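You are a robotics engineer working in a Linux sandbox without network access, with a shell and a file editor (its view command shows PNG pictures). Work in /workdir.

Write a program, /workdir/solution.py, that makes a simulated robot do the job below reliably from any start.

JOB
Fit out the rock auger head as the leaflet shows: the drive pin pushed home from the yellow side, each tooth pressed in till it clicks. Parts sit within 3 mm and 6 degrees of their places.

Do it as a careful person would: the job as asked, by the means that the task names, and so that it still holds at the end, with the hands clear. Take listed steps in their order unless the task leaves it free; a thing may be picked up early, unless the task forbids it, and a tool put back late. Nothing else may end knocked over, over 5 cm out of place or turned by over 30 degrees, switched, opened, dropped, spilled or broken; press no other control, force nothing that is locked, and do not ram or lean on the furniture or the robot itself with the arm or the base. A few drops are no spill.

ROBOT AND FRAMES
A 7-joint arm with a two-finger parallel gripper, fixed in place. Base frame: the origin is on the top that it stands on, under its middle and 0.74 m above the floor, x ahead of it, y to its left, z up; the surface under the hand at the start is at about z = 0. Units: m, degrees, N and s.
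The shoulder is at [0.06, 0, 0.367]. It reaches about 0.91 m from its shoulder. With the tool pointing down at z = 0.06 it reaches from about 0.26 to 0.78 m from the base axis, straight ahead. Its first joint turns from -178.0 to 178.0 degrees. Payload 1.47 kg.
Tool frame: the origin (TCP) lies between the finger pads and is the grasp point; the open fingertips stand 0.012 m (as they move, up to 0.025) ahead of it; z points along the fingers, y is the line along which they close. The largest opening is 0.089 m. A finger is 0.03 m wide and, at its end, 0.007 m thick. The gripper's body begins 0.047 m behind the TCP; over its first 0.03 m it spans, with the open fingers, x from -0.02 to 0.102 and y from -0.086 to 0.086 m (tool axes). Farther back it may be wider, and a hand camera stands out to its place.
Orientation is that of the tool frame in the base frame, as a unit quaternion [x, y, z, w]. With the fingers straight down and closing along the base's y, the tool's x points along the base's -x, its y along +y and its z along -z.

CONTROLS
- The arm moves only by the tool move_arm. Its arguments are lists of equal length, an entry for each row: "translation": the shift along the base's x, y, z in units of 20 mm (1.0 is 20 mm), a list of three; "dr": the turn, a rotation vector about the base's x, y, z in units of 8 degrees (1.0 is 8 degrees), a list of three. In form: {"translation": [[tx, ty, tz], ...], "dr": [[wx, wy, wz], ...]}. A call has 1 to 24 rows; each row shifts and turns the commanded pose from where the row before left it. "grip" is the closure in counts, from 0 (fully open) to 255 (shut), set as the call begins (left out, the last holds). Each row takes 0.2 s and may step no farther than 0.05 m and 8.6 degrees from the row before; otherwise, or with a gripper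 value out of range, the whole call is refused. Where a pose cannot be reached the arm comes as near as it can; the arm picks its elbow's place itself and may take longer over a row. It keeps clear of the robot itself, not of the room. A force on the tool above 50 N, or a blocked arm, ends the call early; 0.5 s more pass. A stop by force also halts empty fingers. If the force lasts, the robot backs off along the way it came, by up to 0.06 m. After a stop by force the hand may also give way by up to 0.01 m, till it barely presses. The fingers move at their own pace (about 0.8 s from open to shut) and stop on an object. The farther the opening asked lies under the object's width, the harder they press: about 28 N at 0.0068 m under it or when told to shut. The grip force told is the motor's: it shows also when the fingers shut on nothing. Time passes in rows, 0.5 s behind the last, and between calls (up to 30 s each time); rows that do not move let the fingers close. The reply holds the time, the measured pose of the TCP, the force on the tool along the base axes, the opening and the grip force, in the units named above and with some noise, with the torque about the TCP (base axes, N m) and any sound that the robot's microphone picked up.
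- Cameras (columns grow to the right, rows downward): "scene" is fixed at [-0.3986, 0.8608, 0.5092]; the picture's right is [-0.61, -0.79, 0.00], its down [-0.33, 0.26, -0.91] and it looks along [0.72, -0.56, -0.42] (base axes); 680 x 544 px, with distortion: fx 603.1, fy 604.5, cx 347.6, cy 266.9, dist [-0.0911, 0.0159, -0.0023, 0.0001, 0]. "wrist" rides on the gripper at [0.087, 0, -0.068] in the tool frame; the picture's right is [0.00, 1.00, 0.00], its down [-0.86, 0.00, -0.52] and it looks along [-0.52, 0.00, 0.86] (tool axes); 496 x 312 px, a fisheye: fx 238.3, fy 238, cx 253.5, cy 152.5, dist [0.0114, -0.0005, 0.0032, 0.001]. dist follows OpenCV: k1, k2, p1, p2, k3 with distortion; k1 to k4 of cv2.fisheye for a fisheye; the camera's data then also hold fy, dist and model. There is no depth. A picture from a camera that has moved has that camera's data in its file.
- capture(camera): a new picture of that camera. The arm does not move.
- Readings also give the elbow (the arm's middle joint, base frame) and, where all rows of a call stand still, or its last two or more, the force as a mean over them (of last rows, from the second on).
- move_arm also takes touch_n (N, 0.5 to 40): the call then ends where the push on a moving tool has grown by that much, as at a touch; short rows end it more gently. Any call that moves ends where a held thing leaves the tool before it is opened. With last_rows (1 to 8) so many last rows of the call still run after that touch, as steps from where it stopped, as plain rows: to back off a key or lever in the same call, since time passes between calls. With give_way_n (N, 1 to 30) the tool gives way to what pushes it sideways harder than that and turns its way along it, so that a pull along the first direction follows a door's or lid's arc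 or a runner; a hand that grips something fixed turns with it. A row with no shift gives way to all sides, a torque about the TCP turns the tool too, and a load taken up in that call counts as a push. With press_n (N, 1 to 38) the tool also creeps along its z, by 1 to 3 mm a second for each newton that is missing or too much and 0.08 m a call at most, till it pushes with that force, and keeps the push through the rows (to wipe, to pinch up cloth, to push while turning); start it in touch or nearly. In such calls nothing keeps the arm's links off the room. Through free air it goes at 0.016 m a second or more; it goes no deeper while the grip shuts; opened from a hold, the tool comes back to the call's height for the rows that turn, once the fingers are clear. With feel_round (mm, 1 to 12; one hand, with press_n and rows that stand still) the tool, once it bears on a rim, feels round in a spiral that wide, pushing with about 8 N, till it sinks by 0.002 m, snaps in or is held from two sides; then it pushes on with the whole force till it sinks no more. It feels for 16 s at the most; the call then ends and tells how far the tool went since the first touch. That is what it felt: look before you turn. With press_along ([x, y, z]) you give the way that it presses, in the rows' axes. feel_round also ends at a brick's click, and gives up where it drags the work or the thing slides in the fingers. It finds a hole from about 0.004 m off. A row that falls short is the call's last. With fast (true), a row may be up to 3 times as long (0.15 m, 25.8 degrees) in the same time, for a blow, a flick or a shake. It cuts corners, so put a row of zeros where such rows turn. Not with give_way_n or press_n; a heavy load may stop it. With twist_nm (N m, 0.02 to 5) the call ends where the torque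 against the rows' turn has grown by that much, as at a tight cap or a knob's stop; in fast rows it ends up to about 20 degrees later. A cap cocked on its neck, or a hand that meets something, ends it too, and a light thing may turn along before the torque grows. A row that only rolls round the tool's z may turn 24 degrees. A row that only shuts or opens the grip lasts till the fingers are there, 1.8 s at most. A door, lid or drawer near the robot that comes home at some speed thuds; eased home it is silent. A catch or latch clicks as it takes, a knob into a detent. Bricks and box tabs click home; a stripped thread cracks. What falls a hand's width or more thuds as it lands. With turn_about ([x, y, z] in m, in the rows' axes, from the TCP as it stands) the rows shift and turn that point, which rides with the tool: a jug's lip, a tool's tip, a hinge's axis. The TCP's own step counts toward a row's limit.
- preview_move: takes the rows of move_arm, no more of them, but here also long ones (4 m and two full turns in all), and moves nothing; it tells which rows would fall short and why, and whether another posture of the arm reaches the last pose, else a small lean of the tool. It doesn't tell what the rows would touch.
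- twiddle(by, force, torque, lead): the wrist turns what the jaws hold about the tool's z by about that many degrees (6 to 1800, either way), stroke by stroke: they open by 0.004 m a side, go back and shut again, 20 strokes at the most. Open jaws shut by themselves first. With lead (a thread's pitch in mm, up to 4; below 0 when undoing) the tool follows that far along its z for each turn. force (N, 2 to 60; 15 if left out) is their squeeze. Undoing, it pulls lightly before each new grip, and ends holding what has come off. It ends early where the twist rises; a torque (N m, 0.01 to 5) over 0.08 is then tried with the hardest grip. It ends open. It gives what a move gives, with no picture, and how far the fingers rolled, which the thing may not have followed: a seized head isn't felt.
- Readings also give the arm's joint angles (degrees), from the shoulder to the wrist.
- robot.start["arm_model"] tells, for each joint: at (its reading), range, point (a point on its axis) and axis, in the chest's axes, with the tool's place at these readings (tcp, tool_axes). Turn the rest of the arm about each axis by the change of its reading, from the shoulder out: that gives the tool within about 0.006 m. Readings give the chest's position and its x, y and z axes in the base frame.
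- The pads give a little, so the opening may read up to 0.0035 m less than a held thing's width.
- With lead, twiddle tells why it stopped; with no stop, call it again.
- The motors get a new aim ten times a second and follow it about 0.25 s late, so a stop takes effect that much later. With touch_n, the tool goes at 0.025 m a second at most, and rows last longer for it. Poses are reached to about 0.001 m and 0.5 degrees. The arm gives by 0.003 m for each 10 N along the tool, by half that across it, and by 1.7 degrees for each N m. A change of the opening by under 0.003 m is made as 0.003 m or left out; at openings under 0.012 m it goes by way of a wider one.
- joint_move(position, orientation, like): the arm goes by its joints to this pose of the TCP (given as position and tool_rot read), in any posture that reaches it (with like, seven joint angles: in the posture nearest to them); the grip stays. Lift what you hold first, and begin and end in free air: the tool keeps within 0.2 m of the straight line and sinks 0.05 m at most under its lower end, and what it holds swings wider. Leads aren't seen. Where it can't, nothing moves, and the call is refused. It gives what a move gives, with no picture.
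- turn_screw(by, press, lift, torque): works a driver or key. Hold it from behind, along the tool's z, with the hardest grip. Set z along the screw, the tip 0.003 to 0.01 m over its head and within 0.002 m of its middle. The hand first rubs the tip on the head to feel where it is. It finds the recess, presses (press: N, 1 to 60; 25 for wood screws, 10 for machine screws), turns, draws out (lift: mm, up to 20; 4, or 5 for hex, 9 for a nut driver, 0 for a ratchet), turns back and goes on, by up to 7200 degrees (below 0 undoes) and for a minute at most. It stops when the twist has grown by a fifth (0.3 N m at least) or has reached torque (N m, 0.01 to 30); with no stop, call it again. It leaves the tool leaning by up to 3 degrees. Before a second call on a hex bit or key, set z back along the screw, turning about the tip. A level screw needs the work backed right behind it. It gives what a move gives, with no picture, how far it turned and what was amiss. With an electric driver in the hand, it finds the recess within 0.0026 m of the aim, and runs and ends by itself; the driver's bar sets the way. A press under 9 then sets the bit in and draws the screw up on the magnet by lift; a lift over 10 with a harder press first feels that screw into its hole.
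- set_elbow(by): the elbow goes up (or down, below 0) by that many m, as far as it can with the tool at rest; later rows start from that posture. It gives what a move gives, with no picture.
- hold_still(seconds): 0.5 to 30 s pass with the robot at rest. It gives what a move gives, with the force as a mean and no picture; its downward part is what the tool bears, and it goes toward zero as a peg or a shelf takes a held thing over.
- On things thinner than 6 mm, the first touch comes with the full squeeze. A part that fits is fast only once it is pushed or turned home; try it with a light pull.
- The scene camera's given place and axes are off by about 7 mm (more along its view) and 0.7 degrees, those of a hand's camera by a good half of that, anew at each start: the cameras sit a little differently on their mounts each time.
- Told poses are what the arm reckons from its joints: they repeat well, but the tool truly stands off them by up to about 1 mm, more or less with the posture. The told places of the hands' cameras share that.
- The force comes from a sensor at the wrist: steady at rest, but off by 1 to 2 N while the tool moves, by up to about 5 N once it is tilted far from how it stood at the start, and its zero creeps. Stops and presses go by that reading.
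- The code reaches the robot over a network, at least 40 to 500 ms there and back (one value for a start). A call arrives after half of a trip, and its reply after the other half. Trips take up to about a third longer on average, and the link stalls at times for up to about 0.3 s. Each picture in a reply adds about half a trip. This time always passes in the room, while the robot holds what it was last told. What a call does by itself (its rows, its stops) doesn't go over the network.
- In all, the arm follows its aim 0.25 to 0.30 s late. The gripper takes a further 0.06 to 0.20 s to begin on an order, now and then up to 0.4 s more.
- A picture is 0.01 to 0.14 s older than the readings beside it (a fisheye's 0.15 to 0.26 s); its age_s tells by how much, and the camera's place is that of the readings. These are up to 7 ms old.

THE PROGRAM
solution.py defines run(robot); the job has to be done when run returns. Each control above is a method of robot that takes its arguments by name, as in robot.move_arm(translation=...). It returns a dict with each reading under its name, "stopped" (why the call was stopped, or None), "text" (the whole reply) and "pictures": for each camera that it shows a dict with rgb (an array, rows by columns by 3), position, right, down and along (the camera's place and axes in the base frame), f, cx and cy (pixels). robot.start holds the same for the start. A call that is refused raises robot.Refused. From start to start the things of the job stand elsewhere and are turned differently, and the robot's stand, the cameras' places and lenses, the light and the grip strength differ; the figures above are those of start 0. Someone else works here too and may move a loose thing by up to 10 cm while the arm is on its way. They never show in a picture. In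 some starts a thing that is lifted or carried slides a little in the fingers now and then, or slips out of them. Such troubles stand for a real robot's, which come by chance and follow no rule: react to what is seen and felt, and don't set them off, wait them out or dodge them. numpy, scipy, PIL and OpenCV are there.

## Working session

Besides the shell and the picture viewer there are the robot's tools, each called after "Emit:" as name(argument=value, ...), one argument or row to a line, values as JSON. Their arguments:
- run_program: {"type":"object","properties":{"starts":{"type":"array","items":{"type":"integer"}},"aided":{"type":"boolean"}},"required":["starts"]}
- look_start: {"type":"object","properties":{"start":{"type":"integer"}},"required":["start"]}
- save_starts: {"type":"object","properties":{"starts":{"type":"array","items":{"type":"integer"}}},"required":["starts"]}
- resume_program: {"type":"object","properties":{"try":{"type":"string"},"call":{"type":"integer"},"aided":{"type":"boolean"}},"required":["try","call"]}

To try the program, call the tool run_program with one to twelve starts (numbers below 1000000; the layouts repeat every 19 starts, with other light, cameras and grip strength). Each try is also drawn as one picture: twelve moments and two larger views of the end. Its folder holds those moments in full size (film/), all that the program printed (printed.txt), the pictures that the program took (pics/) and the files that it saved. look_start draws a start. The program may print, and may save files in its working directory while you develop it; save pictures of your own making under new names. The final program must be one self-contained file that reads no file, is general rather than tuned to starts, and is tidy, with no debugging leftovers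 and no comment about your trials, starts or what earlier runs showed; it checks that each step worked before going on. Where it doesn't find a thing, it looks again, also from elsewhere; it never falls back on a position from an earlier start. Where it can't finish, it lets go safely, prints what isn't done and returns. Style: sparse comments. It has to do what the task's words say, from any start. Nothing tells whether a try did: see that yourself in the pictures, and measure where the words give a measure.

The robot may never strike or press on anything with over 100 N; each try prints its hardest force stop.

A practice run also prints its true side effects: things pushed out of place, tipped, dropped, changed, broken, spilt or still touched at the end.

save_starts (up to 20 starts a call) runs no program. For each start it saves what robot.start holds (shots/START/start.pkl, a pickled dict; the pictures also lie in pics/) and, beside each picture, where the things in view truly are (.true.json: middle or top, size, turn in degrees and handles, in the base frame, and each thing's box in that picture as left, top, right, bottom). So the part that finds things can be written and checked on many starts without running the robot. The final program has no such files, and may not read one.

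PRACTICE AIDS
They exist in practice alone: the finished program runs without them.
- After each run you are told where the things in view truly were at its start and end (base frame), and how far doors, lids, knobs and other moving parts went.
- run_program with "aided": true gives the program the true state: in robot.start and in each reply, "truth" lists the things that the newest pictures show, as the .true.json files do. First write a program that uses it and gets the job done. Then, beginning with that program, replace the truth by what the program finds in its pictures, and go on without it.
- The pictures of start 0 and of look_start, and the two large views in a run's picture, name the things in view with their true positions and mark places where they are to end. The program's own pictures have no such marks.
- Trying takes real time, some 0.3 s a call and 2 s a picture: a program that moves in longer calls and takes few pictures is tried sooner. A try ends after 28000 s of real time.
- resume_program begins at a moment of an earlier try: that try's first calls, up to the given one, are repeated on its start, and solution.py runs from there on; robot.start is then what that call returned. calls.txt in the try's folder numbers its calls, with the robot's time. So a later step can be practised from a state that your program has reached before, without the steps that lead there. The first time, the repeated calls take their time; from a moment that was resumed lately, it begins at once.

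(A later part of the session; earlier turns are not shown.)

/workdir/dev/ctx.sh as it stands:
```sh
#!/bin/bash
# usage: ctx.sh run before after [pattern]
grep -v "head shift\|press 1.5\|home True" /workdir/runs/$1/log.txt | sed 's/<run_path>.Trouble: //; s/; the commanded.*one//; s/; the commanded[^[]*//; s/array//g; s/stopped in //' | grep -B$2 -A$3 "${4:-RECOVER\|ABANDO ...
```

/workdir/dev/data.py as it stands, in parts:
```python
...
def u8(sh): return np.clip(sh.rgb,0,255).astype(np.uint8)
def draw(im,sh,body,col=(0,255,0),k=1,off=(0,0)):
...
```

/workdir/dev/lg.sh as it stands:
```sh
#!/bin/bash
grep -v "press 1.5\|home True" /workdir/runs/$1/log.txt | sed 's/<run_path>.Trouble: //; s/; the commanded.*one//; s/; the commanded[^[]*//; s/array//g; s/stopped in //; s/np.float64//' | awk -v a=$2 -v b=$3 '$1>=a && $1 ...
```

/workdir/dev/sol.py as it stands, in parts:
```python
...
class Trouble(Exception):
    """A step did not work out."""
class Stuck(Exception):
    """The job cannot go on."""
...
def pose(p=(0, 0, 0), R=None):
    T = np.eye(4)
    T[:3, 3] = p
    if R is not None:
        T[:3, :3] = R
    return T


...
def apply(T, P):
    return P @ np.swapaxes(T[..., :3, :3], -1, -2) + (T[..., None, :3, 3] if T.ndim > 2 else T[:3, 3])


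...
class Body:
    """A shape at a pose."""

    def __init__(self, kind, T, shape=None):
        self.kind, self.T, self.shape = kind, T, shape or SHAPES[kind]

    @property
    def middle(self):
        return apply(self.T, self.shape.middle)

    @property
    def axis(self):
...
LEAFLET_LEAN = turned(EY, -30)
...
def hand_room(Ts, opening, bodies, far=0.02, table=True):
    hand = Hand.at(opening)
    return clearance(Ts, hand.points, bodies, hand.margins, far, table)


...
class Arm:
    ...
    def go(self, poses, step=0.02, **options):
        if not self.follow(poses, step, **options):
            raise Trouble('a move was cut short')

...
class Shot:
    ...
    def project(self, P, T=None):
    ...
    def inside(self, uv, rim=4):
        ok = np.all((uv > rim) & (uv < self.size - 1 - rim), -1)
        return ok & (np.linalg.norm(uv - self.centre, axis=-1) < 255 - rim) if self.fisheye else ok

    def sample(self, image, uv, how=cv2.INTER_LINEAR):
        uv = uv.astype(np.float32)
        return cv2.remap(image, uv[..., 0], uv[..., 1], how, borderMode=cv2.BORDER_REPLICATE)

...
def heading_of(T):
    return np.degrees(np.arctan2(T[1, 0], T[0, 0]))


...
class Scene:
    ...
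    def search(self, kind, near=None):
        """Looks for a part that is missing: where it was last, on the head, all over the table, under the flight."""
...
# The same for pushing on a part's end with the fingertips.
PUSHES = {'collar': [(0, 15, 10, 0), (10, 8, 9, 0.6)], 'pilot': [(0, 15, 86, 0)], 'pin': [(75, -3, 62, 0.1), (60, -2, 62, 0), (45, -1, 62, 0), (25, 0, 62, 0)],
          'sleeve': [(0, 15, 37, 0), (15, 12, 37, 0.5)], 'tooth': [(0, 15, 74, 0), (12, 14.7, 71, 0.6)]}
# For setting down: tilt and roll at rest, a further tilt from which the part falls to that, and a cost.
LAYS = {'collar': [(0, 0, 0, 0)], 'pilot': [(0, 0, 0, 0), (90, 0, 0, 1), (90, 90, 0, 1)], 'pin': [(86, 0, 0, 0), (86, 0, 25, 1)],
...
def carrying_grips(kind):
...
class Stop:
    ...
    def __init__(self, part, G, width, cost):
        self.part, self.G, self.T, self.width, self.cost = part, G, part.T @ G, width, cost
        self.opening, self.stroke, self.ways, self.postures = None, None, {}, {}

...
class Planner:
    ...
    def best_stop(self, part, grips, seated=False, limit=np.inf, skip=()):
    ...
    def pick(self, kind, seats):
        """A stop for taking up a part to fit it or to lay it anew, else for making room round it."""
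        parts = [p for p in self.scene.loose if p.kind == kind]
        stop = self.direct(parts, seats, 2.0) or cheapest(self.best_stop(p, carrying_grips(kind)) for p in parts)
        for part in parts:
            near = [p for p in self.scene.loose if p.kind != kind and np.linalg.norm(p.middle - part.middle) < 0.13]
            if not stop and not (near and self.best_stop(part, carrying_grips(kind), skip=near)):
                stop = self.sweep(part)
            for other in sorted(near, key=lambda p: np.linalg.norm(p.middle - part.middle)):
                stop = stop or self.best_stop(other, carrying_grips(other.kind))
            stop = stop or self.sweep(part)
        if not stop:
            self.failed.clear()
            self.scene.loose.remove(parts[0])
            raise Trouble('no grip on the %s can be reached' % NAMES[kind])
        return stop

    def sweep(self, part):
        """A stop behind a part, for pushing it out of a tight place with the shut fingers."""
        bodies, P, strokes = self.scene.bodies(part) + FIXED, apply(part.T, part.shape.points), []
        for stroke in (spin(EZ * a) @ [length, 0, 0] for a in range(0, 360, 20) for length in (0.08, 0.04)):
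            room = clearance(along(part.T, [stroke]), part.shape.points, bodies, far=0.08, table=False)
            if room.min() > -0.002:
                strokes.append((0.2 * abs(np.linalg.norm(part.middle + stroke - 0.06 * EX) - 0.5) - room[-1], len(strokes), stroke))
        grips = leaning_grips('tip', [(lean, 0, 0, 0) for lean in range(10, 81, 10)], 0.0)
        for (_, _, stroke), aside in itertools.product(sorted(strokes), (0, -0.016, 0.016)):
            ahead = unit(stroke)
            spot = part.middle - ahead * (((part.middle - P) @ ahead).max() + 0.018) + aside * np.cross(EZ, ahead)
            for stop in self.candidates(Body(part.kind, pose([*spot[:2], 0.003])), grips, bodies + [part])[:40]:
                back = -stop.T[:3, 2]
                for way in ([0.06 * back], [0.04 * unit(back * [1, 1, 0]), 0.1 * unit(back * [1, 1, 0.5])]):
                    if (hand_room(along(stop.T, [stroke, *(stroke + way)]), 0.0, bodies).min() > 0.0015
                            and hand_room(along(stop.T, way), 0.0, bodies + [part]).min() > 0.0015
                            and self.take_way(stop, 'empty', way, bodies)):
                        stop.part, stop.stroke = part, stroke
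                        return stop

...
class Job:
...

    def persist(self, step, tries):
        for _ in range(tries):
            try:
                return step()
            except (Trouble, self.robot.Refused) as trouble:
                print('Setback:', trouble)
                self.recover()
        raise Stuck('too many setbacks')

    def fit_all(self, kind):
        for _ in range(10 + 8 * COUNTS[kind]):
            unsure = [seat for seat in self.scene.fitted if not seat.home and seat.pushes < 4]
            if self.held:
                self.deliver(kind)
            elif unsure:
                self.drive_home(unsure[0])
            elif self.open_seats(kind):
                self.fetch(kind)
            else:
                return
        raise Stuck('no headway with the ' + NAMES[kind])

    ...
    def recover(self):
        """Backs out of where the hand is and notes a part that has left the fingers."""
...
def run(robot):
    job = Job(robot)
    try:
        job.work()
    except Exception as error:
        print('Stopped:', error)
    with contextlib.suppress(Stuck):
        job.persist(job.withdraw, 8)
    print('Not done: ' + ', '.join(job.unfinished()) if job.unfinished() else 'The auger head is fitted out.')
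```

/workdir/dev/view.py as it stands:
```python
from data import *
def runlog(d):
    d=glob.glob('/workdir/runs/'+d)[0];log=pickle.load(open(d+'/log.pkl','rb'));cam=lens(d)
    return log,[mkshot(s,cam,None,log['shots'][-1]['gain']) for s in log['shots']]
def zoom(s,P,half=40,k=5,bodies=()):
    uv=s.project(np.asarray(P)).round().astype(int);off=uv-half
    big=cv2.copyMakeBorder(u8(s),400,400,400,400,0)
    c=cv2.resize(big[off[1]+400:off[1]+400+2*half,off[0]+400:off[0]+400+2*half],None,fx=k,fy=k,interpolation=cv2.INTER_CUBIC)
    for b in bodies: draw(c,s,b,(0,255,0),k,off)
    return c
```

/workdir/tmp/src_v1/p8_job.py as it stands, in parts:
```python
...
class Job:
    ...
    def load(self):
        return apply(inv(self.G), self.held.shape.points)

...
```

Emit:
run_program(
  starts=[190,210,230,250,270,290,310,330,350,370,390,410],
  aided=true,
)

```text
start 190: the program ran to its end; ended at 786 s after 458 calls; force stops 0; side effects: none; picture: runs/017_start190/film.png
truly, at the start (base frame, m): wear sleeve middle [0.159, 0.555, 0.019], turned 27.0 degrees; wear sleeve middle [0.233, 0.683, 0.019], turned 161.0 degrees; wear sleeve middle [0.427, 0.619, 0.019], turned -117.0 degrees; wear sleeve middle [0.345, 0.678, 0.019], turned -144.0 degrees; wear collar middle [0.156, 0.406, 0.005], turned -79.0 degrees; pilot point middle [0.239, 0.458, 0.043], turned -66.0 degrees; drive pin middle [0.182, 0.285, 0.007], turned -84.0 degrees; bullet tooth middle [0.341, 0.073, 0.013], turned 46.0 degrees; bullet tooth middle [0.449, 0.267, 0.014], turned -167.0 degrees; bullet tooth middle [0.381, 0.243, 0.013], turned 63.0 degrees; bullet tooth middle [0.202, 0.193, 0.014], turned -67.0 degrees; leaflet middle [0.63, 0.363, 0.133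], turned -83.0 degrees
truly, at the end (base frame, m): wear sleeve middle [0.332, 0.454, 0.111], turned -71.0 degrees; wear sleeve middle [0.383, 0.484, 0.111], turned -72.0 degrees; wear sleeve middle [0.337, 0.317, 0.111], turned -159.0 degrees; wear sleeve middle [0.388, 0.346, 0.111], turned -169.0 degrees; wear collar middle [0.36, 0.401, 0.097], turned -169.0 degrees; pilot point middle [0.36, 0.4, 0.145], turned -90.0 degrees; drive pin middle [0.352, 0.4, 0.122], turned -90.0 degrees; bullet tooth middle [0.347, 0.313, 0.138], turned 121.0 degrees; bullet tooth middle [0.373, 0.487, 0.138], turned 13.0 degrees; bullet tooth middle [0.398, 0.349, 0.138], turned -124.0 degrees; bullet tooth middle [0.322, 0.451, 0.138], turned 76.0 degrees; leaflet middle [0.63, 0.363, 0.133], turned -83.0 degrees
Setback: the wear collar was missed
Setback: a move was cut short
Setback: a move was cut short
Setback: a move was cut short
Setback: a move was cut short
The auger head is fitted out.

start 210: the program ran to its end; ended at 674 s after 365 calls; force stops 0; side effects: none; picture: runs/017_start210/film.png
truly, at the start (base frame, m): wear sleeve middle [0.446, -0.239, 0.019], turned -95.0 degrees; wear sleeve middle [0.31, -0.135, 0.019], turned -126.0 degrees; wear sleeve middle [0.76, -0.302, 0.019], turned -31.0 degrees; wear sleeve middle [0.6, -0.37, 0.019], turned 175.0 degrees; wear collar middle [0.635, -0.275, 0.005], turned 104.0 degrees; pilot point middle [0.459, -0.171, 0.043], turned 123.0 degrees; drive pin middle [0.228, -0.243, 0.007], turned 142.0 degrees; bullet tooth middle [0.085, -0.19, 0.014], turned -4.0 degrees; bullet tooth middle [0.205, -0.125, 0.014], turned -121.0 degrees; bullet tooth middle [0.546, -0.366,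 0.014], turned -12.0 degrees; bullet tooth middle [0.349, -0.22, 0.014], turned 93.0 degrees
truly, at the end (base frame, m): wear sleeve middle [0.316, -0.337, 0.111], turned 83.0 degrees; wear sleeve middle [0.454, -0.332, 0.112], turned -111.0 degrees; wear sleeve middle [0.346, -0.388, 0.111], turned -115.0 degrees; wear sleeve middle [0.483, -0.383, 0.111], turned -142.0 degrees; wear collar middle [0.4, -0.361, 0.097], turned -66.0 degrees; pilot point middle [0.4, -0.361, 0.145], turned 0.0 degrees; drive pin middle [0.399, -0.352, 0.122], turned -180.0 degrees; bullet tooth middle [0.451, -0.322, 0.138], turned -90.0 degrees; bullet tooth middle [0.312, -0.347, 0.138], turned 7.0 degrees; bullet tooth middle [0.349, -0.398, 0.138], turned 136.0 degrees; bullet tooth middle [0.487, -0.373, 0.138], turned -105.0 degrees; leaflet middle [0.353, -0.649, 0.133], turned 176.0 degrees
The auger head is fitted out.

start 230: the program ran to its end; ended at 694 s after 374 calls; force stops 0; side effects: none; picture: runs/017_start230/film.png
truly, at the start (base frame, m): wear sleeve middle [0.274, 0.344, 0.019], turned 158.0 degrees; wear sleeve middle [0.298, 0.189, 0.019], turned -157.0 degrees; wear sleeve middle [0.235, 0.154, 0.019], turned -108.0 degrees; wear sleeve middle [0.167, 0.445, 0.019], turned 39.0 degrees; wear collar middle [0.434, 0.184, 0.005], turned 76.0 degrees; pilot point middle [0.504, 0.459, 0.043], turned 154.0 degrees; drive pin middle [0.544, 0.286, 0.007], turned -38.0 degrees; bullet tooth middle [0.621, 0.197, 0.014], turned -49.0 degrees; bullet tooth middle [0.58, 0.468, 0.014], turned 12.0 degrees; bullet tooth middle [0.636, 0.419, 0.014], turned -132.0 degrees; bullet tooth middle [0.803, 0.219, 0.014], turned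 -60.0 degrees; leaflet middle [0.412, 0.644, 0.133], turned 4.0 degrees
truly, at the end (base frame, m): wear sleeve middle [0.316, 0.383, 0.111], turned 13.0 degrees; wear sleeve middle [0.346, 0.332, 0.111], turned -86.0 degrees; wear sleeve middle [0.454, 0.388, 0.111], turned 144.0 degrees; wear sleeve middle [0.484, 0.337, 0.111], turned 153.0 degrees; wear collar middle [0.399, 0.361, 0.097], turned -122.0 degrees; pilot point middle [0.4, 0.361, 0.145], turned 0.0 degrees; drive pin middle [0.399, 0.352, 0.122], turned 0.0 degrees; bullet tooth middle [0.487, 0.347, 0.138], turned -45.0 degrees; bullet tooth middle [0.349, 0.322, 0.138], turned 112.0 degrees; bullet tooth middle [0.451, 0.398, 0.138], turned -103.0 degrees; bullet tooth middle [0.312, 0.373, 0.138], turned 6.0 degrees; leaflet middle [0.412, 0.644, 0.133], turned 4.0 degrees
Setback: a move was cut short
Setback: a move was cut short
The auger head is fitted out.

start 250: the program ran to its end; ended at 755 s after 366 calls; force stops 0; side effects: none; picture: runs/017_start250/film.png
truly, at the start (base frame, m): wear sleeve middle [0.48, 0.164, 0.019], turned 149.0 degrees; wear sleeve middle [0.818, 0.257, 0.019], turned 57.0 degrees; wear sleeve middle [0.569, 0.274, 0.019], turned -127.0 degrees; wear sleeve middle [0.573, 0.412, 0.019], turned -36.0 degrees; wear collar middle [0.711, 0.229, 0.005], turned -155.0 degrees; pilot point middle [0.44, 0.218, 0.043], turned 153.0 degrees; drive pin middle [0.37, 0.033, 0.007], turned -132.0 degrees; bullet tooth middle [0.413, 0.135, 0.014], turned -138.0 degrees; bullet tooth middle [0.308, 0.051, 0.014], turned -54.0 degrees; bullet tooth middle [0.271, -0.044, 0.014], turned -105.0 degrees; bullet tooth middle [0.51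, -0.173, 0.014], turned -55.0 degrees; leaflet middle [0.805, -0.098, 0.133], turned -128.0 degrees
truly, at the end (base frame, m): wear sleeve middle [0.555, 0.006, 0.111], turned -38.0 degrees; wear sleeve middle [0.591, 0.122, 0.111], turned -70.0 degrees; wear sleeve middle [0.648, 0.107, 0.111], turned -34.0 degrees; wear sleeve middle [0.498, 0.021, 0.111], turned -127.0 degrees; wear collar middle [0.573, 0.064, 0.097], turned 130.0 degrees; pilot point middle [0.573, 0.063, 0.145], turned -135.0 degrees; drive pin middle [0.567, 0.069, 0.122], turned -134.0 degrees; bullet tooth middle [0.644, 0.117, 0.138], turned -111.0 degrees; bullet tooth middle [0.582, 0.127, 0.138], turned -45.0 degrees; bullet tooth middle [0.564, 0.001, 0.138], turned -90.0 degrees; bullet tooth middle [0.502, 0.011, 0.138], turned 141.0 degrees; leaflet middle [0.805, -0.098, 0.133], turned -128.0 degrees
Setback: a move was cut short
Setback: a move was cut short
The auger head is fitted out.

start 270: the program ran to its end; ended at 777 s after 381 calls; force stops 0; side effects: none; picture: runs/017_start270/film.png
truly, at the start (base frame, m): wear sleeve middle [0.45, 0.669, 0.019], turned -5.0 degrees; wear sleeve middle [0.392, 0.511, 0.019], turned -90.0 degrees; wear sleeve middle [0.322, 0.507, 0.019], turned 114.0 degrees; wear sleeve middle [0.114, 0.437, 0.019], turned 19.0 degrees; wear collar middle [0.205, 0.681, 0.005], turned 173.0 degrees; pilot point middle [0.34, 0.222, 0.043], turned 170.0 degrees; drive pin middle [0.139, 0.354, 0.007], turned -100.0 degrees; bullet tooth middle [0.454, 0.141, 0.014], turned -5.0 degrees; bullet tooth middle [0.296, 0.006, 0.013], turned -93.0 degrees; bullet tooth middle [0.247, -0.025, 0.013], turned -41.0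 degrees; bullet tooth middle [0.223, 0.126, 0.013], turned 6.0 degrees; leaflet middle [0.593, 0.403, 0.133], turned -94.0 degrees
truly, at the end (base frame, m): wear sleeve middle [0.282, 0.404, 0.111], turned 158.0 degrees; wear sleeve middle [0.287, 0.266, 0.111], turned -127.0 degrees; wear sleeve middle [0.333, 0.434, 0.111], turned -7.0 degrees; wear sleeve middle [0.338, 0.296, 0.111], turned 55.0 degrees; wear collar middle [0.311, 0.349, 0.097], turned 102.0 degrees; pilot point middle [0.31, 0.35, 0.145], turned -90.0 degrees; drive pin middle [0.302, 0.35, 0.122], turned -90.0 degrees; bullet tooth middle [0.272, 0.401, 0.138], turned 82.0 degrees; bullet tooth middle [0.323, 0.437, 0.138], turned 94.0 degrees; bullet tooth middle [0.297, 0.263, 0.138], turned 169.0 degrees; bullet tooth middle [0.348, 0.299, 0.138], turned -156.0 degrees; leaflet middle [0.593, 0.403, 0.133], turned -94.0 degrees
Setback: the wear sleeve was missed
The auger head is fitted out.

start 290: the program ran to its end; ended at 746 s after 366 calls; force stops 0; side effects: none; picture: runs/017_start290/film.png
truly, at the start (base frame, m): wear sleeve middle [0.778, 0.194, 0.019], turned -53.0 degrees; wear sleeve middle [0.533, 0.246, 0.019], turned -174.0 degrees; wear sleeve middle [0.602, 0.162, 0.019], turned 71.0 degrees; wear sleeve middle [0.703, 0.311, 0.019], turned -60.0 degrees; wear collar middle [0.425, 0.377, 0.005], turned -116.0 degrees; pilot point middle [0.277, 0.275, 0.043], turned 88.0 degrees; drive pin middle [0.24, 0.368, 0.007], turned 165.0 degrees; bullet tooth middle [0.39, 0.465, 0.014], turned 99.0 degrees; bullet tooth middle [0.094, 0.389, 0.014], turned 37.0 degrees; bullet tooth middle [0.563, 0.302, 0.014], turned 99.0 degrees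; bullet tooth middle [0.297, 0.112, 0.014], turned -31.0 degrees; leaflet middle [0.456, -0.047, 0.133], turned -177.0 degrees
truly, at the end (base frame, m): wear sleeve middle [0.346, 0.212, 0.111], turned -165.0 degrees; wear sleeve middle [0.316, 0.263, 0.111], turned -149.0 degrees; wear sleeve middle [0.484, 0.217, 0.111], turned -99.0 degrees; wear sleeve middle [0.454, 0.268, 0.111], turned -35.0 degrees; wear collar middle [0.4, 0.241, 0.097], turned -157.0 degrees; pilot point middle [0.4, 0.24, 0.145], turned 0.0 degrees; drive pin middle [0.4, 0.248, 0.122], turned 180.0 degrees; bullet tooth middle [0.487, 0.227, 0.138], turned -142.0 degrees; bullet tooth middle [0.451, 0.278, 0.138], turned -66.0 degrees; bullet tooth middle [0.349, 0.202, 0.138], turned 92.0 degrees; bullet tooth middle [0.313, 0.253, 0.138], turned 127.0 degrees; leaflet middle [0.456, -0.047, 0.133], turned -177.0 degrees
Setback: the drive pin was missed
The auger head is fitted out.

start 310: the program ran to its end; ended at 806 s after 415 calls; force stops 0; side effects: none; picture: runs/017_start310/film.png
truly, at the start (base frame, m): wear sleeve middle [0.708, 0.327, 0.019], turned 141.0 degrees; wear sleeve middle [0.375, 0.211, 0.019], turned 62.0 degrees; wear sleeve middle [0.427, 0.336, 0.019], turned 37.0 degrees; wear sleeve middle [0.465, 0.242, 0.019], turned 34.0 degrees; wear collar middle [0.333, 0.31, 0.005], turned 124.0 degrees; pilot point middle [0.285, 0.16, 0.043], turned 5.0 degrees; drive pin middle [0.247, 0.044, 0.007], turned -157.0 degrees; bullet tooth middle [0.372, -0.077, 0.014], turned -91.0 degrees; bullet tooth middle [0.341, 0.108, 0.014], turned 69.0 degrees; bullet tooth middle [0.633, 0.125, 0.014], turned 2.0 degrees;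 bullet tooth middle [0.228, -0.266, 0.014], turned 44.0 degrees
truly, at the end (base frame, m): wear sleeve middle [0.449, -0.03, 0.111], turned 70.0 degrees; wear sleeve middle [0.485, 0.086, 0.111], turned 95.0 degrees; wear sleeve middle [0.542, 0.072, 0.111], turned -129.0 degrees; wear sleeve middle [0.392, -0.015, 0.111], turned 73.0 degrees; wear collar middle [0.467, 0.028, 0.097], turned -91.0 degrees; pilot point middle [0.467, 0.028, 0.145], turned 45.0 degrees; drive pin middle [0.461, 0.034, 0.122], turned -135.0 degrees; bullet tooth middle [0.458, -0.034, 0.138], turned -148.0 degrees; bullet tooth middle [0.538, 0.081, 0.138], turned -22.0 degrees; bullet tooth middle [0.475, 0.091, 0.138], turned -42.0 degrees; bullet tooth middle [0.396, -0.024, 0.138], turned 148.0 degrees; leaflet middle [0.606, -0.219, 0.133], turned -140.0 degrees
The auger head is fitted out.

start 330: the program ran to its end; ended at 608 s after 325 calls; force stops 0; side effects: none; picture: runs/017_start330/film.png
truly, at the start (base frame, m): wear sleeve middle [0.574, -0.261, 0.019], turned -6.0 degrees; wear sleeve middle [0.502, -0.191, 0.019], turned -29.0 degrees; wear sleeve middle [0.537, -0.401, 0.019], turned -30.0 degrees; wear sleeve middle [0.583, -0.204, 0.019], turned 77.0 degrees; wear collar middle [0.69, -0.093, 0.005], turned -31.0 degrees; pilot point middle [0.223, -0.442, 0.043], turned 146.0 degrees; drive pin middle [0.314, -0.098, 0.007], turned -170.0 degrees; bullet tooth middle [0.431, -0.078, 0.014], turned -111.0 degrees; bullet tooth middle [0.12, -0.194, 0.014], turned 100.0 degrees; bullet tooth middle [0.258, -0.346, 0.014], turned -177.0 degrees; bullet tooth middle [0.031, -0.32, 0.014], turned -174.0 degrees
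truly, at the end (base frame, m): wear sleeve middle [0.317, -0.287, 0.111], turned -143.0 degrees; wear sleeve middle [0.454, -0.282, 0.111], turned 96.0 degrees; wear sleeve middle [0.484, -0.333, 0.111], turned 43.0 degrees; wear sleeve middle [0.346, -0.338, 0.111], turned 130.0 degrees; wear collar middle [0.4, -0.31, 0.097], turned 159.0 degrees; pilot point middle [0.4, -0.31, 0.145], turned 0.0 degrees; drive pin middle [0.4, -0.302, 0.122], turned -180.0 degrees; bullet tooth middle [0.313, -0.297, 0.138], turned 50.0 degrees; bullet tooth middle [0.349, -0.348, 0.138], turned -82.0 degrees; bullet tooth middle [0.451, -0.272, 0.138], turned -38.0 degrees; bullet tooth middle [0.487, -0.323, 0.138], turned -76.0 degrees; leaflet middle [0.53, -0.562, 0.133], turned 176.0 degrees
The auger head is fitted out.

start 350: the program ran to its end; ended at 812 s after 379 calls; force stops 0; side effects: none; picture: runs/017_start350/film.png
truly, at the start (base frame, m): wear sleeve middle [0.727, 0.328, 0.019], turned 71.0 degrees; wear sleeve middle [0.692, 0.256, 0.019], turned 4.0 degrees; wear sleeve middle [0.69, 0.171, 0.019], turned 39.0 degrees; wear sleeve middle [0.575, 0.349, 0.019], turned 143.0 degrees; wear collar middle [0.599, 0.268, 0.005], turned 56.0 degrees; pilot point middle [0.461, 0.265, 0.043], turned -136.0 degrees; drive pin middle [0.335, 0.187, 0.007], turned -129.0 degrees; bullet tooth middle [0.363, 0.047, 0.013], turned 58.0 degrees; bullet tooth middle [0.398, 0.015, 0.013], turned 88.0 degrees; bullet tooth middle [0.385, 0.201, 0.014], turned -122.0 degrees; bullet tooth middle [0.292, 0.084, 0.014], turned -97.0 degrees
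truly, at the end (base frame, m): wear sleeve middle [0.555, 0.157, 0.111], turned -173.0 degrees; wear sleeve middle [0.519, 0.041, 0.111], turned -23.0 degrees; wear sleeve middle [0.613, 0.142, 0.111], turned -100.0 degrees; wear sleeve middle [0.462, 0.056, 0.111], turned 137.0 degrees; wear collar middle [0.537, 0.099, 0.097], turned 1.0 degrees; pilot point middle [0.538, 0.099, 0.145], turned -135.0 degrees; drive pin middle [0.532, 0.105, 0.122], turned -135.0 degrees; bullet tooth middle [0.546, 0.162, 0.138], turned -16.0 degrees; bullet tooth middle [0.529, 0.036, 0.138], turned -166.0 degrees; bullet tooth middle [0.608, 0.152, 0.138], turned -105.0 degrees; bullet tooth middle [0.466, 0.047, 0.138], turned 100.0 degrees; leaflet middle [0.805, -0.021, 0.133], turned -135.0 degrees
Setback: the tooth has slid in the fingers
The auger head is fitted out.

start 370: the program ran to its end; ended at 818 s after 430 calls; force stops 0; side effects: none; picture: runs/017_start370/film.png
truly, at the start (base frame, m): wear sleeve middle [0.382, 0.602, 0.019], turned -146.0 degrees; wear sleeve middle [0.324, 0.498, 0.019], turned -158.0 degrees; wear sleeve middle [0.244, 0.675, 0.019], turned -31.0 degrees; wear sleeve middle [0.451, 0.483, 0.019], turned 158.0 degrees; wear collar middle [0.21, 0.455, 0.005], turned 164.0 degrees; pilot point middle [0.159, 0.542, 0.043], turned -94.0 degrees; drive pin middle [0.23, 0.263, 0.007], turned -121.0 degrees; bullet tooth middle [0.218, 0.02, 0.014], turned -124.0 degrees; bullet tooth middle [0.218, 0.359, 0.014], turned 55.0 degrees; bullet tooth middle [0.473, 0.124, 0.014], turned 170.0 degrees; bullet tooth middle [0.397, 0.214, 0.014], turned 29.0 degrees
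truly, at the end (base frame, m): wear sleeve middle [0.337, 0.267, 0.111], turned 10.0 degrees; wear sleeve middle [0.332, 0.404, 0.111], turned 39.0 degrees; wear sleeve middle [0.388, 0.296, 0.111], turned -111.0 degrees; wear sleeve middle [0.383, 0.434, 0.111], turned -127.0 degrees; wear collar middle [0.361, 0.35, 0.097], turned -175.0 degrees; pilot point middle [0.36, 0.35, 0.145], turned 90.0 degrees; drive pin middle [0.352, 0.35, 0.122], turned -89.0 degrees; bullet tooth middle [0.322, 0.401, 0.138], turned -19.0 degrees; bullet tooth middle [0.347, 0.263, 0.138], turned 167.0 degrees; bullet tooth middle [0.373, 0.437, 0.138], turned -8.0 degrees; bullet tooth middle [0.398, 0.299, 0.138], turned -131.0 degrees; leaflet middle [0.65, 0.346, 0.133], turned -94.0 degrees
Setback: the wear sleeve was missed
The auger head is fitted out.

start 390: the program ran to its end; ended at 829 s after 400 calls; force stops 0; side effects: none; picture: runs/017_start390/film.png
truly, at the start (base frame, m): wear sleeve middle [0.381, 0.125, 0.019], turned 61.0 degrees; wear sleeve middle [0.194, -0.039, 0.019], turned -103.0 degrees; wear sleeve middle [0.226, -0.224, 0.019], turned -143.0 degrees; wear sleeve middle [0.357, -0.292, 0.019], turned -157.0 degrees; wear collar middle [0.338, 0.057, 0.005], turned -64.0 degrees; pilot point middle [0.244, -0.094, 0.043], turned -55.0 degrees; drive pin middle [0.32, -0.389, 0.007], turned -27.0 degrees; bullet tooth middle [0.47, -0.3, 0.014], turned -172.0 degrees; bullet tooth middle [0.726, -0.405, 0.014], turned 139.0 degrees; bullet tooth middle [0.275, -0.305, 0.014], turned 108.0 degrees; bullet tooth middle [0.563, -0.183, 0.014], turned 162.0 degrees
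truly, at the end (base frame, m): wear sleeve middle [0.454, -0.188, 0.112], turned -89.0 degrees; wear sleeve middle [0.353, -0.095, 0.111], turned -82.0 degrees; wear sleeve middle [0.439, -0.245, 0.111], turned 108.0 degrees; wear sleeve middle [0.338, -0.152, 0.111], turned -9.0 degrees; wear collar middle [0.396, -0.17, 0.097], turned 131.0 degrees; pilot point middle [0.396, -0.169, 0.145], turned 135.0 degrees; drive pin middle [0.391, -0.175, 0.122], turned -45.0 degrees; bullet tooth middle [0.343, -0.099, 0.138], turned -39.0 degrees; bullet tooth middle [0.459, -0.179, 0.138], turned -153.0 degrees; bullet tooth middle [0.449, -0.241, 0.138], turned -168.0 degrees; bullet tooth middle [0.333, -0.161, 0.138], turned 99.0 degrees; leaflet middle [0.631, -0.012, 0.133], turned -44.0 degrees
Setback: a move was cut short
Setback: the tooth was missed
The auger head is fitted out.

start 410: the program ran to its end; ended at 749 s after 341 calls; force stops 0; side effects: none; picture: runs/017_start410/film.png
truly, at the start (base frame, m): wear sleeve middle [0.411, -0.37, 0.019], turned 124.0 degrees; wear sleeve middle [0.387, -0.287, 0.019], turned 25.0 degrees; wear sleeve middle [0.273, -0.359, 0.019], turned -174.0 degrees; wear sleeve middle [0.503, -0.288, 0.019], turned 77.0 degrees; wear collar middle [0.358, -0.015, 0.005], turned 49.0 degrees; pilot point middle [0.378, -0.13, 0.043], turned -100.0 degrees; drive pin middle [0.612, -0.217, 0.007], turned 19.0 degrees; bullet tooth middle [0.822, -0.234, 0.013], turned -152.0 degrees; bullet tooth middle [0.673, -0.044, 0.014], turned -139.0 degrees; bullet tooth middle [0.648, -0.37, 0.014], turned 102.0 degrees; bullet tooth middle [0.716, -0.319, 0.014], turned -177.0 degrees
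truly, at the end (base frame, m): wear sleeve middle [0.416, -0.117, 0.111], turned -65.0 degrees; wear sleeve middle [0.446, -0.168, 0.111], turned 160.0 degrees; wear sleeve middle [0.554, -0.112, 0.112], turned 165.0 degrees; wear sleeve middle [0.584, -0.163, 0.111], turned -98.0 degrees; wear collar middle [0.5, -0.14, 0.097], turned 79.0 degrees; pilot point middle [0.5, -0.14, 0.145], turned 0.0 degrees; drive pin middle [0.5, -0.148, 0.122], turned 0.0 degrees; bullet tooth middle [0.587, -0.153, 0.138], turned -125.0 degrees; bullet tooth middle [0.551, -0.102, 0.138], turned -90.0 degrees; bullet tooth middle [0.449, -0.178, 0.138], turned 143.0 degrees; bullet tooth middle [0.413, -0.127, 0.138], turned 48.0 degrees; leaflet middle [0.491, 0.153, 0.133], turned 1.0 degrees
The auger head is fitted out.
```

```bash
cd /workdir/dev; cat > t_moved.py <<'EOF'
import pickle,sys,glob,numpy as np,re
for d in sorted(glob.glob('/workdir/runs/'+sys.argv[1])):
    log=pickle.load(open(d+'/log.pkl','rb'));last=None;S=log['shots']
    for i,x in enumerate(S):
        for t in x['truth'] or []:
            if t['name']=='leaflet':
                if last and np.linalg.norm(np.subtract(t['centre'],last[1]))>0.0015: print(d[14:],'LEAFLET',last,'->',(i,x['t']),t['centre'])
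                last=((i,x['t']),t['centre'])
    txt=open(d+'/log.txt').read().split('\n')
    for k,l in enumerate(txt):
        if 'was missed' in l or 'in the way' in l:
            i=[int(m) for m in re.findall(r'looked #(\d+)',' '.join(txt[:k]))][-1]
            a,b=S[i],S[i+1];p=[m for m in txt[:k] if 'PICK' in m][-1]
            P=np.array([float(v) for v in re.search(r'\[(.*?)\]',p).group(1).split()])
            def near(s):
                c=[t for t in s['truth'] if p.split()[2] in t['name']];c.sort(key=lambda t:np.linalg.norm(t['centre']-P));return c[0]['centre'] if c else None
            print(d[14:],p.strip(),'| at look',near(a),'next',near(b),[m.strip() for m in txt[k-2:k] if 'touch' in m])
EOF
python3 t_moved.py '017_*'
```

```text
017_start190 26.9 PICK collar [0.16 0.41 0.01] lean 0t w56 cost 0.2 | at look [0.156, 0.406, 0.005] next [0.097, 0.387, 0.005] []
017_start270 258.6 PICK sleeve [0.39 0.51 0.02] lean 0t w34 cost 0.0 | at look [0.392, 0.511, 0.019] next [0.443, 0.477, 0.019] []
017_start290 156.7 PICK pin [0.24 0.37 0.01] lean 78t w16 cost 0.0 | at look [0.24, 0.368, 0.007] next [0.189, 0.35, 0.007] []
017_start370 224.8 PICK sleeve [0.24 0.67 0.02] lean 0t w34 cost 0.0 | at look [0.244, 0.675, 0.019] next [0.31, 0.63, 0.019] []
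017_start390 429.0 PICK tooth [ 0.27 -0.31  0.01] lean 60t w25 cost 0.5 | at look [0.275, -0.305, 0.014] next [0.211, -0.276, 0.013] []
```

```bash
cd /workdir/dev; python3 t_moved.py '01[3-6]_*' | grep LEAF; for s in 190 230 250 350 390; do ./ctx.sh 017_start$s 2 1 "RECOVER a move\|RECOVER the tooth has\|ABANDON\|SWEEP\|examined" | grep -v "^--\|looked"; done | cut -c1-125; grep -h "cost [2-9]" ../runs/017_*/log.txt | cut -c1-80 | head -30
```

```text
015_start10 LEAFLET ((8, 77.8), [0.631, -0.011, 0.133]) -> (11, 114.6) [0.633, -0.01, 0.133]
015_start9 LEAFLET ((35, 354.1), [0.65, 0.346, 0.133]) -> (36, 370.0) [0.652, 0.346, 0.133]
015_start9 LEAFLET ((44, 417.9), [0.652, 0.346, 0.133]) -> (45, 436.4) [0.657, 0.346, 0.133]
015_start9 LEAFLET ((49, 463.0), [0.657, 0.346, 0.133]) -> (50, 474.8) [0.66, 0.362, 0.133]
016_start14 LEAFLET ((66, 827.7), [0.604, 0.407, 0.133]) -> (68, 886.1) [0.61, 0.408, 0.133]
 185.2    STOPPED row 5: the held thing left the tool [0.16 0.28 0.06] 0.0
 185.2 RECOVER a move was cut short
 197.1 SEARCHED ('pin', ([0.16, 0.28, 0.03])) True #21 [(([0.18, 0.28, 0.01]), 86)]
 274.7    HEARD thud
 274.7    STOPPED row 9: the held thing left the tool [0.25 0.59 0.16] 0.0
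 274.7 RECOVER a move was cut short
 282.3 SEARCHED ('sleeve', ([0.19, 0.57, 0.14])) True #29 [(([0.23, 0.68, 0.02]), 0), (([0.34, 0.68, 0.02]), 0), (([0.43, 0.6
 595.5 SETDOWN (([0.16, 0.52, 0.02]), np.float64(0.0))
 599.0    STOPPED row 7: the held thing left the tool [0.19 0.31 0.12] 0.0
 599.0 RECOVER a move was cut short
 607.4 SEARCHED ('tooth', ([0.21, 0.22, 0.12])) True #61 [(([0.38, 0.24, 0.01]), 93), (([0.21, 0.32, 0.01]), 93)]
 713.7    HEARD thud
 713.7    STOPPED row 5: the held thing left the tool [0.43 0.23 0.19] 0.0
 713.7 RECOVER a move was cut short
 719.5 SEARCHED ('tooth', ([0.42, 0.23, 0.12])) True #72 [(([0.53, 0.12, 0.01]), 93)]
  67.8    HEARD thud
  67.8    STOPPED row 17: the held thing left the tool [0.42 0.3  0.21] 0.0065
  67.8 RECOVER a move was cut short
  88.3    examined ('collar', ([ 0.43, -0.19,  0.  ])) #12 []
 107.8 SEARCHED ('collar', ([0.43, 0.25, 0.21])) True #15 [(([0.16, 0.26, 0.01]), 0)]
 616.1    STOPPED row 5: the held thing left the tool [0.51 0.17 0.07] 0.0
 616.1 RECOVER a move was cut short
 625.3 SEARCHED ('tooth', ([0.52, 0.18, 0.04])) True #62 [(([0.52, 0.18, 0.01]), 93)]
 117.5    STOPPED row 11: the held thing left the tool [0.44 0.22 0.13] 0.0228
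 117.5 RECOVER a move was cut short
 127.1 SEARCHED ('pilot', ([0.44, 0.22, 0.09])) True #12 [(([0.44, 0.22, 0.04]), 0)]
 390.7    STOPPED row 7: the held thing left the tool [0.8  0.26 0.11] 0.0
 390.7 RECOVER a move was cut short
 399.8 SEARCHED ('sleeve', ([0.81, 0.26, 0.06])) True #35 [(([0.78, 0.24, 0.02]), 79)]
 683.8 SETDOWN (([0.58, 0.34, 0.02]), np.float64(0.1))
 705.6    in hand #59 [-0.1 -0.1  5.8] [ 0.   9.5 -0. ] 1.00 31 w15.7
 705.6 RECOVER the tooth has slid in the fingers
 709.1 SETDOWN (([0.58, 0.34, 0.02]), np.float64(0.0))
 279.4    STOPPED row 11: the held thing left the tool [0.38 0.14 0.14] 0.0
 279.4 RECOVER a move was cut short
 287.4 SEARCHED ('sleeve', ([0.38, 0.13, 0.1 ])) True #25 [(([ 0.36, -0.29,  0.02]), 0), (([ 0.19, -0.04,  0.02]), 0), (([0.3
 184.6 PICK pin [0.54 0.29 0.01] lean 75t w16 cost 2.6
```

```bash
cd /workdir/dev; ./lg.sh 015_start9 454 480; python3 - <<'EOF'
from view import *
log,S=runlog('015_start9');ims=[]
for i in (49,50):
    d=log['shots'][i];B=[Body(k,T) for k,T in d['bodies']];im=cv2.resize(u8(S[i]),None,fx=1.4,fy=1.4)
    for b in B:
        if b.kind=='leaflet': draw(im,S[i],b,(0,255,0),1.4,np.zeros(2));print(hand_room(d['tool'][None],d['opening'],[b],0.1,False),b.T[:3,3],heading_of(b.T))
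    print(d['tool'][:3,2:].T,[t for t in d['truth'] if t['name']=='leaflet'])
    ims.append(im)
cv2.imwrite('/workdir/tmp/a.png',np.hstack(ims)[...,::-1])
EOF
```

```text
 454.9 SEARCHED ('sleeve', ([0.38, 0.41, 0.31])) True #48 [(([0.43, 0.44, 0.02]), 79), (([0.54, 0.16, 0.02]), 79)]
 454.9 PICK sleeve [0.54 0.16 0.02] lean 15s w34 cost 3.4
 463.0    looked #49 True 1.1mm 1.6deg  6
 474.8    in hand #50 [ 0.4 -0.6  0.4] [ 0.  -0.4 -0. ] 0.62 50 w34.0
 474.8 INSERT sleeve 3 cost 0.0 short 0
[0.05] [0.55 0.35 0.  ] 175.51213156074868
[[ 0.06  0.9  -0.43]
 [ 0.53  0.06  0.07]] [{'name': 'leaflet', 'centre': [0.657, 0.346, 0.133], 'size': [0.42, 0.193, 0.265], 'yaw': -94.0, 'tilt': 0, 'foot_top_z': [0.0, 0.265]}]
[0.05] [0.55 0.35 0.  ] 175.51213156074868
[[ 0.08  0.9  -0.43]
 [ 0.53  0.06  0.07]] [{'name': 'leaflet', 'centre': [0.66, 0.362, 0.133], 'size': [0.42, 0.193, 0.265], 'yaw': -95.0, 'tilt': 0, 'foot_top_z': [0.0, 0.265]}]
```

View /workdir/tmp/a.png

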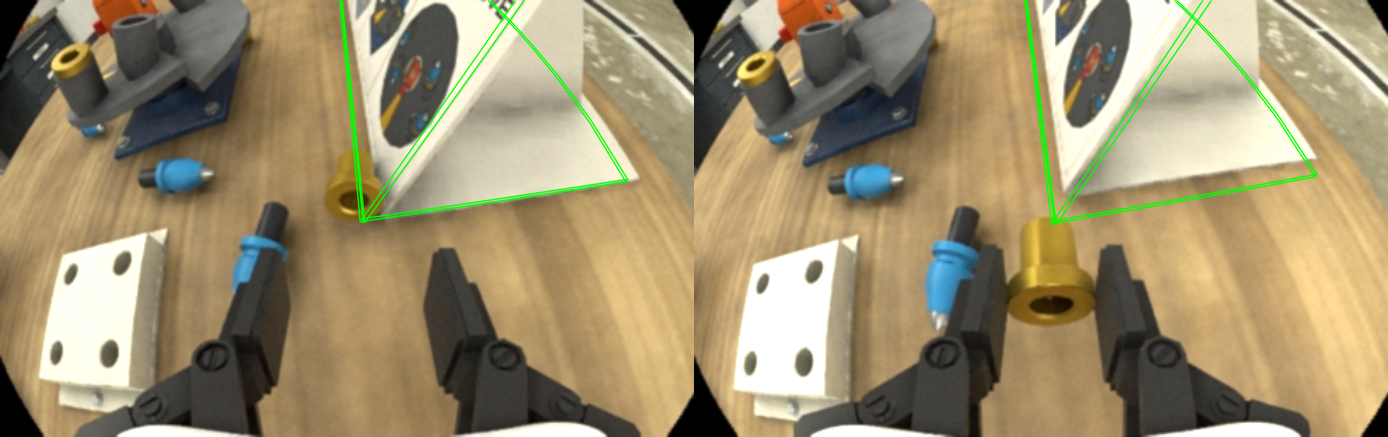

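```bash
cd /workdir/dev; python3 - <<'EOF'
from view import *
best=[]
for run in ('017_start190','017_start230','017_start290','016_start16','017_start410'):
    log,S=runlog(run)
    for i,d in enumerate(log['shots']):
        B=[Body(k,T) for k,T in d['bodies'] if k=='leaflet']
        if not B or i<3: continue
        T=B[0].T@LEAFLET_LEAN;P=apply(T,np.array([[0,y,z] for y in (-.2,0,.2) for z in (0.01,.15,.3)]));uv=S[i].project(P)
        if S[i].inside(uv).all(): best.append((cv2.contourArea(cv2.convexHull(uv.astype(np.float32))),run,i,T,S[i]))
best.sort(key=lambda b:-b[0]);print([b[:3] for b in best[:3]])
_,run,i,T,s=best[0]
Y,Z=np.meshgrid(np.linspace(-.21,.21,1100),np.linspace(.305,0,800));P=apply(T,np.stack([0*Y,Y,Z],-1).reshape(-1,3)).reshape(800,1100,3)
cv2.imwrite('/workdir/tmp/a.png',np.clip(s.sample(s.rgb,s.project(P),cv2.INTER_CUBIC),0,255).astype(np.uint8)[...,::-1])
EOF
ls /workdir/tmp | head -40
```

```text
[(40501.591733925045, '017_start290', 53), (37897.74017928366, '017_start410', 42), (34967.98887693393, '016_start16', 59)]
a.png
b.png
c.png
lay.py
o1.txt
o2.txt
src_v1
src_v2
src_v3
```

View /workdir/tmp/a.png

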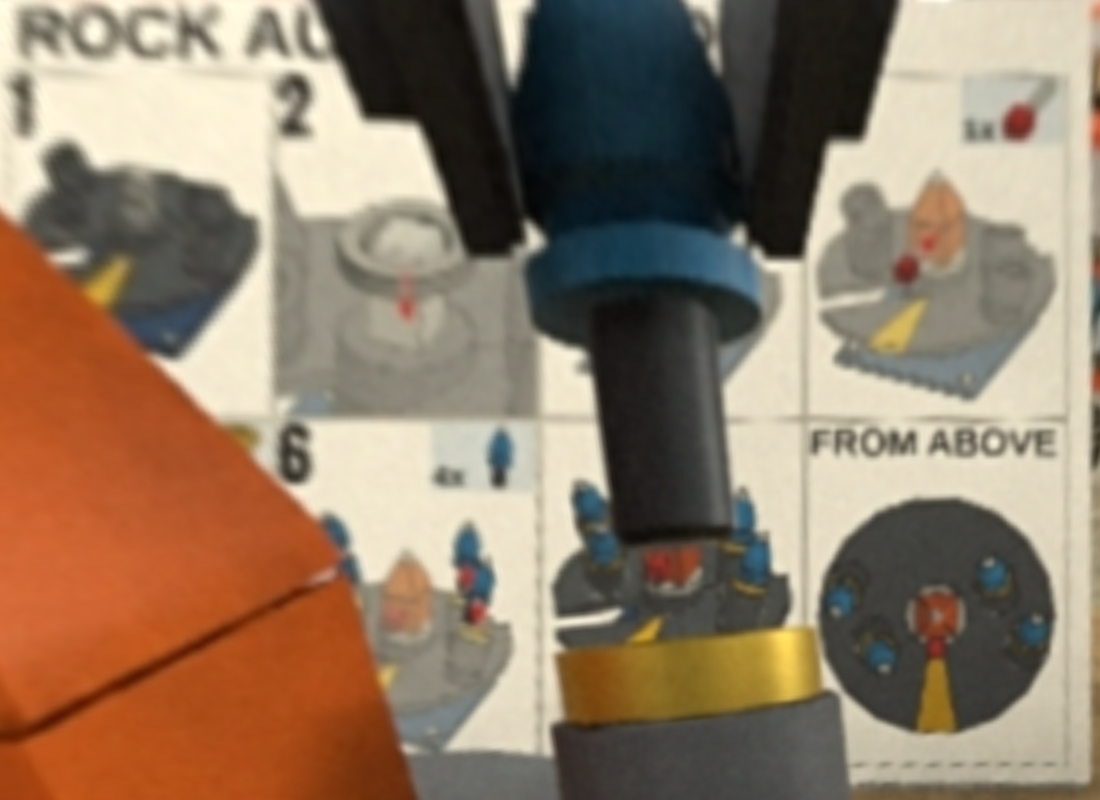

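```bash
cd /workdir; for d in runs/01[67]_*; do echo -n "$(grep -c 'HEARD.*snap' $d/log.txt) "; done; echo; grep -h HEARD runs/01[67]_*/log.txt | awk '{$1="";print}' | sort | uniq -c
cd src; python3 - <<'EOF'
s=open('p1_geometry.py').read()
s=s.replace('''    """A shape at a pose."""

''','''    """A shape at a pose, with how well it suited the pictures and, for a loose part, how and on what level it rests."""
    share = count = score = merit = floor = 0
    spread = None

''')
open('p1_geometry.py','w').write(s)
s=open('p7_plan.py').read()
s=s.replace("self.opening, self.stroke, self.ways, self.postures = None, None, {}, {}","self.opening = self.stroke = self.rest = None\n        self.ways, self.postures = {}, {}")
a=s.index("        for part in parts:\n            near = ");b=s.index("        if not stop:\n            self.failed.clear()")
s=s[:a]+"        for part in parts:\n            stop = stop or self.make_room(part)\n"+s[b:]
s=s.replace('''    def sweep(self, part):''','''    def make_room(self, part):
        """A stop for taking away a neighbour that bars the grips on a part, or for sweeping the part out."""
        spans = {p: np.linalg.norm(p.middle - part.middle) for p in self.scene.loose if p.kind != part.kind}
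        near = [p for p in sorted(spans, key=spans.get) if spans[p] < 0.13]
        neighbour = next(filter(None, (self.best_stop(p, carrying_grips(p.kind)) for p in near)), None)
        if neighbour and self.best_stop(part, carrying_grips(part.kind), skip=near):
            return neighbour
        return self.sweep(part) or neighbour

    def sweep(self, part):''')
s=s.replace('''PUSHES = {'collar': [(0, 15, 10, 0), (10, 8, 9, 0.6)], 'pilot': [(0, 15, 86, 0)], 'pin': [(75, -3, 62, 0.1), (60, -2, 62, 0), (45, -1, 62, 0), (25, 0, 62, 0)],
''','''PUSHES = {'collar': [(0, 15, 10, 0), (10, 8, 9, 0.6)], 'pilot': [(0, 15, 86, 0)],
          'pin': [(75, -3, 62, 0.1), (60, -2, 62, 0), (45, -1, 62, 0), (25, 0, 62, 0)],
''')
open('p7_plan.py','w').write(s)
s=open('p8_job.py').read()
a=s.index("    def persist(self, step, tries):");b=s.index("    def fit_all(self, kind):")
s=s[:a]+'''    def persist(self, step, tries):
        """Runs a step, backing out and beginning anew after each setback."""
        for attempt in range(tries):
            try:
                if attempt:
                    self.recover()
                return step()
            except Stuck:
                raise
            except Exception as trouble:
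                print('Setback:', trouble)
        raise Stuck('too many setbacks')

'''+s[b:]
s=s.replace('''    except Exception as error:
        print('Stopped:', error)''','''    except Stuck as reason:
        print('Stopped:', reason)''')
open('p8_job.py','w').write(s)
s=open('p3_arm.py').read()
s=s.replace("            raise Trouble('a move was cut short')","            raise Trouble('a move was cut short: %s' % (self.reply['stopped'] or 'the arm fell short'))")
open('p3_arm.py','w').write(s)
EOF
cd ../dev; ./build.sh; python3 -m pyflakes sol.py; awk 'length>130{print FILENAME": "FNR": "length}' sol.py; python3 - <<'EOF'
import ast,re,collections
src=open('/workdir/dev/sol.py').read();t=ast.parse(src);words=collections.Counter(re.findall(r'\w+',src))
for n in ast.walk(t):
    if isinstance(n,(ast.FunctionDef,ast.ClassDef)) and words[n.name]<2: print('unused',n.name)
    if isinstance(n,ast.Attribute) and isinstance(n.ctx,ast.Store) and words[n.attr]<2: print('unused attr',n.attr)
    if isinstance(n,ast.FunctionDef):
        names=[x for x in ast.walk(n) if isinstance(x,ast.Name)]
        loads={x.id for x in names if isinstance(x.ctx,ast.Load)}
        for v in {x.id for x in names if isinstance(x.ctx,ast.Store)}|{a.arg for a in n.args.args}:
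            if v not in loads and v not in('_','self','cls'): print('unused var',n.name,v)
for n in t.body:
    if isinstance(n,ast.Assign):
        for x in ast.walk(n.targets[0]):
            if isinstance(x,ast.Name) and words[x.id]<2: print('unused const',x.id)
EOF
grep -n "#" sol.py | cut -c1-150; wc sol.py
```

```text
4 4 4 4 4 4 4 4 4 4 4 4 4 4 4 4 4 4 4 
     76  HEARD snap
      4  HEARD thud
sol.py: 882: 134
sol.py: 934: 131
sol.py: 951: 135
sol.py: 956: 132
sol.py: 1151: 138
sol.py: 1252: 137
sol.py: 1295: 131
sol.py: 1438: 131
sol.py: 1491: 132
sol.py: 1508: 134
unused var find_head score
unused on_level
23:# ---------------------------------------------------------------- geometry
180:# ---------------------------------------------------------------- the things (mm; a part's z points out of its seat)
194:# The head's x points to its yellow side.
222:# ---------------------------------------------------------------- the arm
533:# ---------------------------------------------------------------- pictures
536:# For each colour, the mix of red, green and blue that falls at its edge and is blind to shade on wood.
859:# ---------------------------------------------------------------- finding the things
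861:# For each part: its main colour, that colour's height when at rest, and the radii of its patch as seen from above.
864:# How a part can rest on a level top (tilt and roll), the usual way first.
1047:# ---------------------------------------------------------------- knowing the table
1255:# ---------------------------------------------------------------- choosing grips
1260:# Where a part can be pinched: height on its axis and width (mm). The first is the one for fitting it.
1263:# For fitting: the hand's lean from the part's axis, the fingertips' leading corner (across and along, mm), and a cost.
1269:# The same for pushing on a part's end with the fingertips.
1273:# For setting down: tilt and roll at rest, a further tilt from which the part falls to that, and a cost.
1543:# ---------------------------------------------------------------- the job
1639:    # -- taking up
1741:    # -- putting in
 1872 12161 95354 sol.py
python3.13: No module named pyflakes
```

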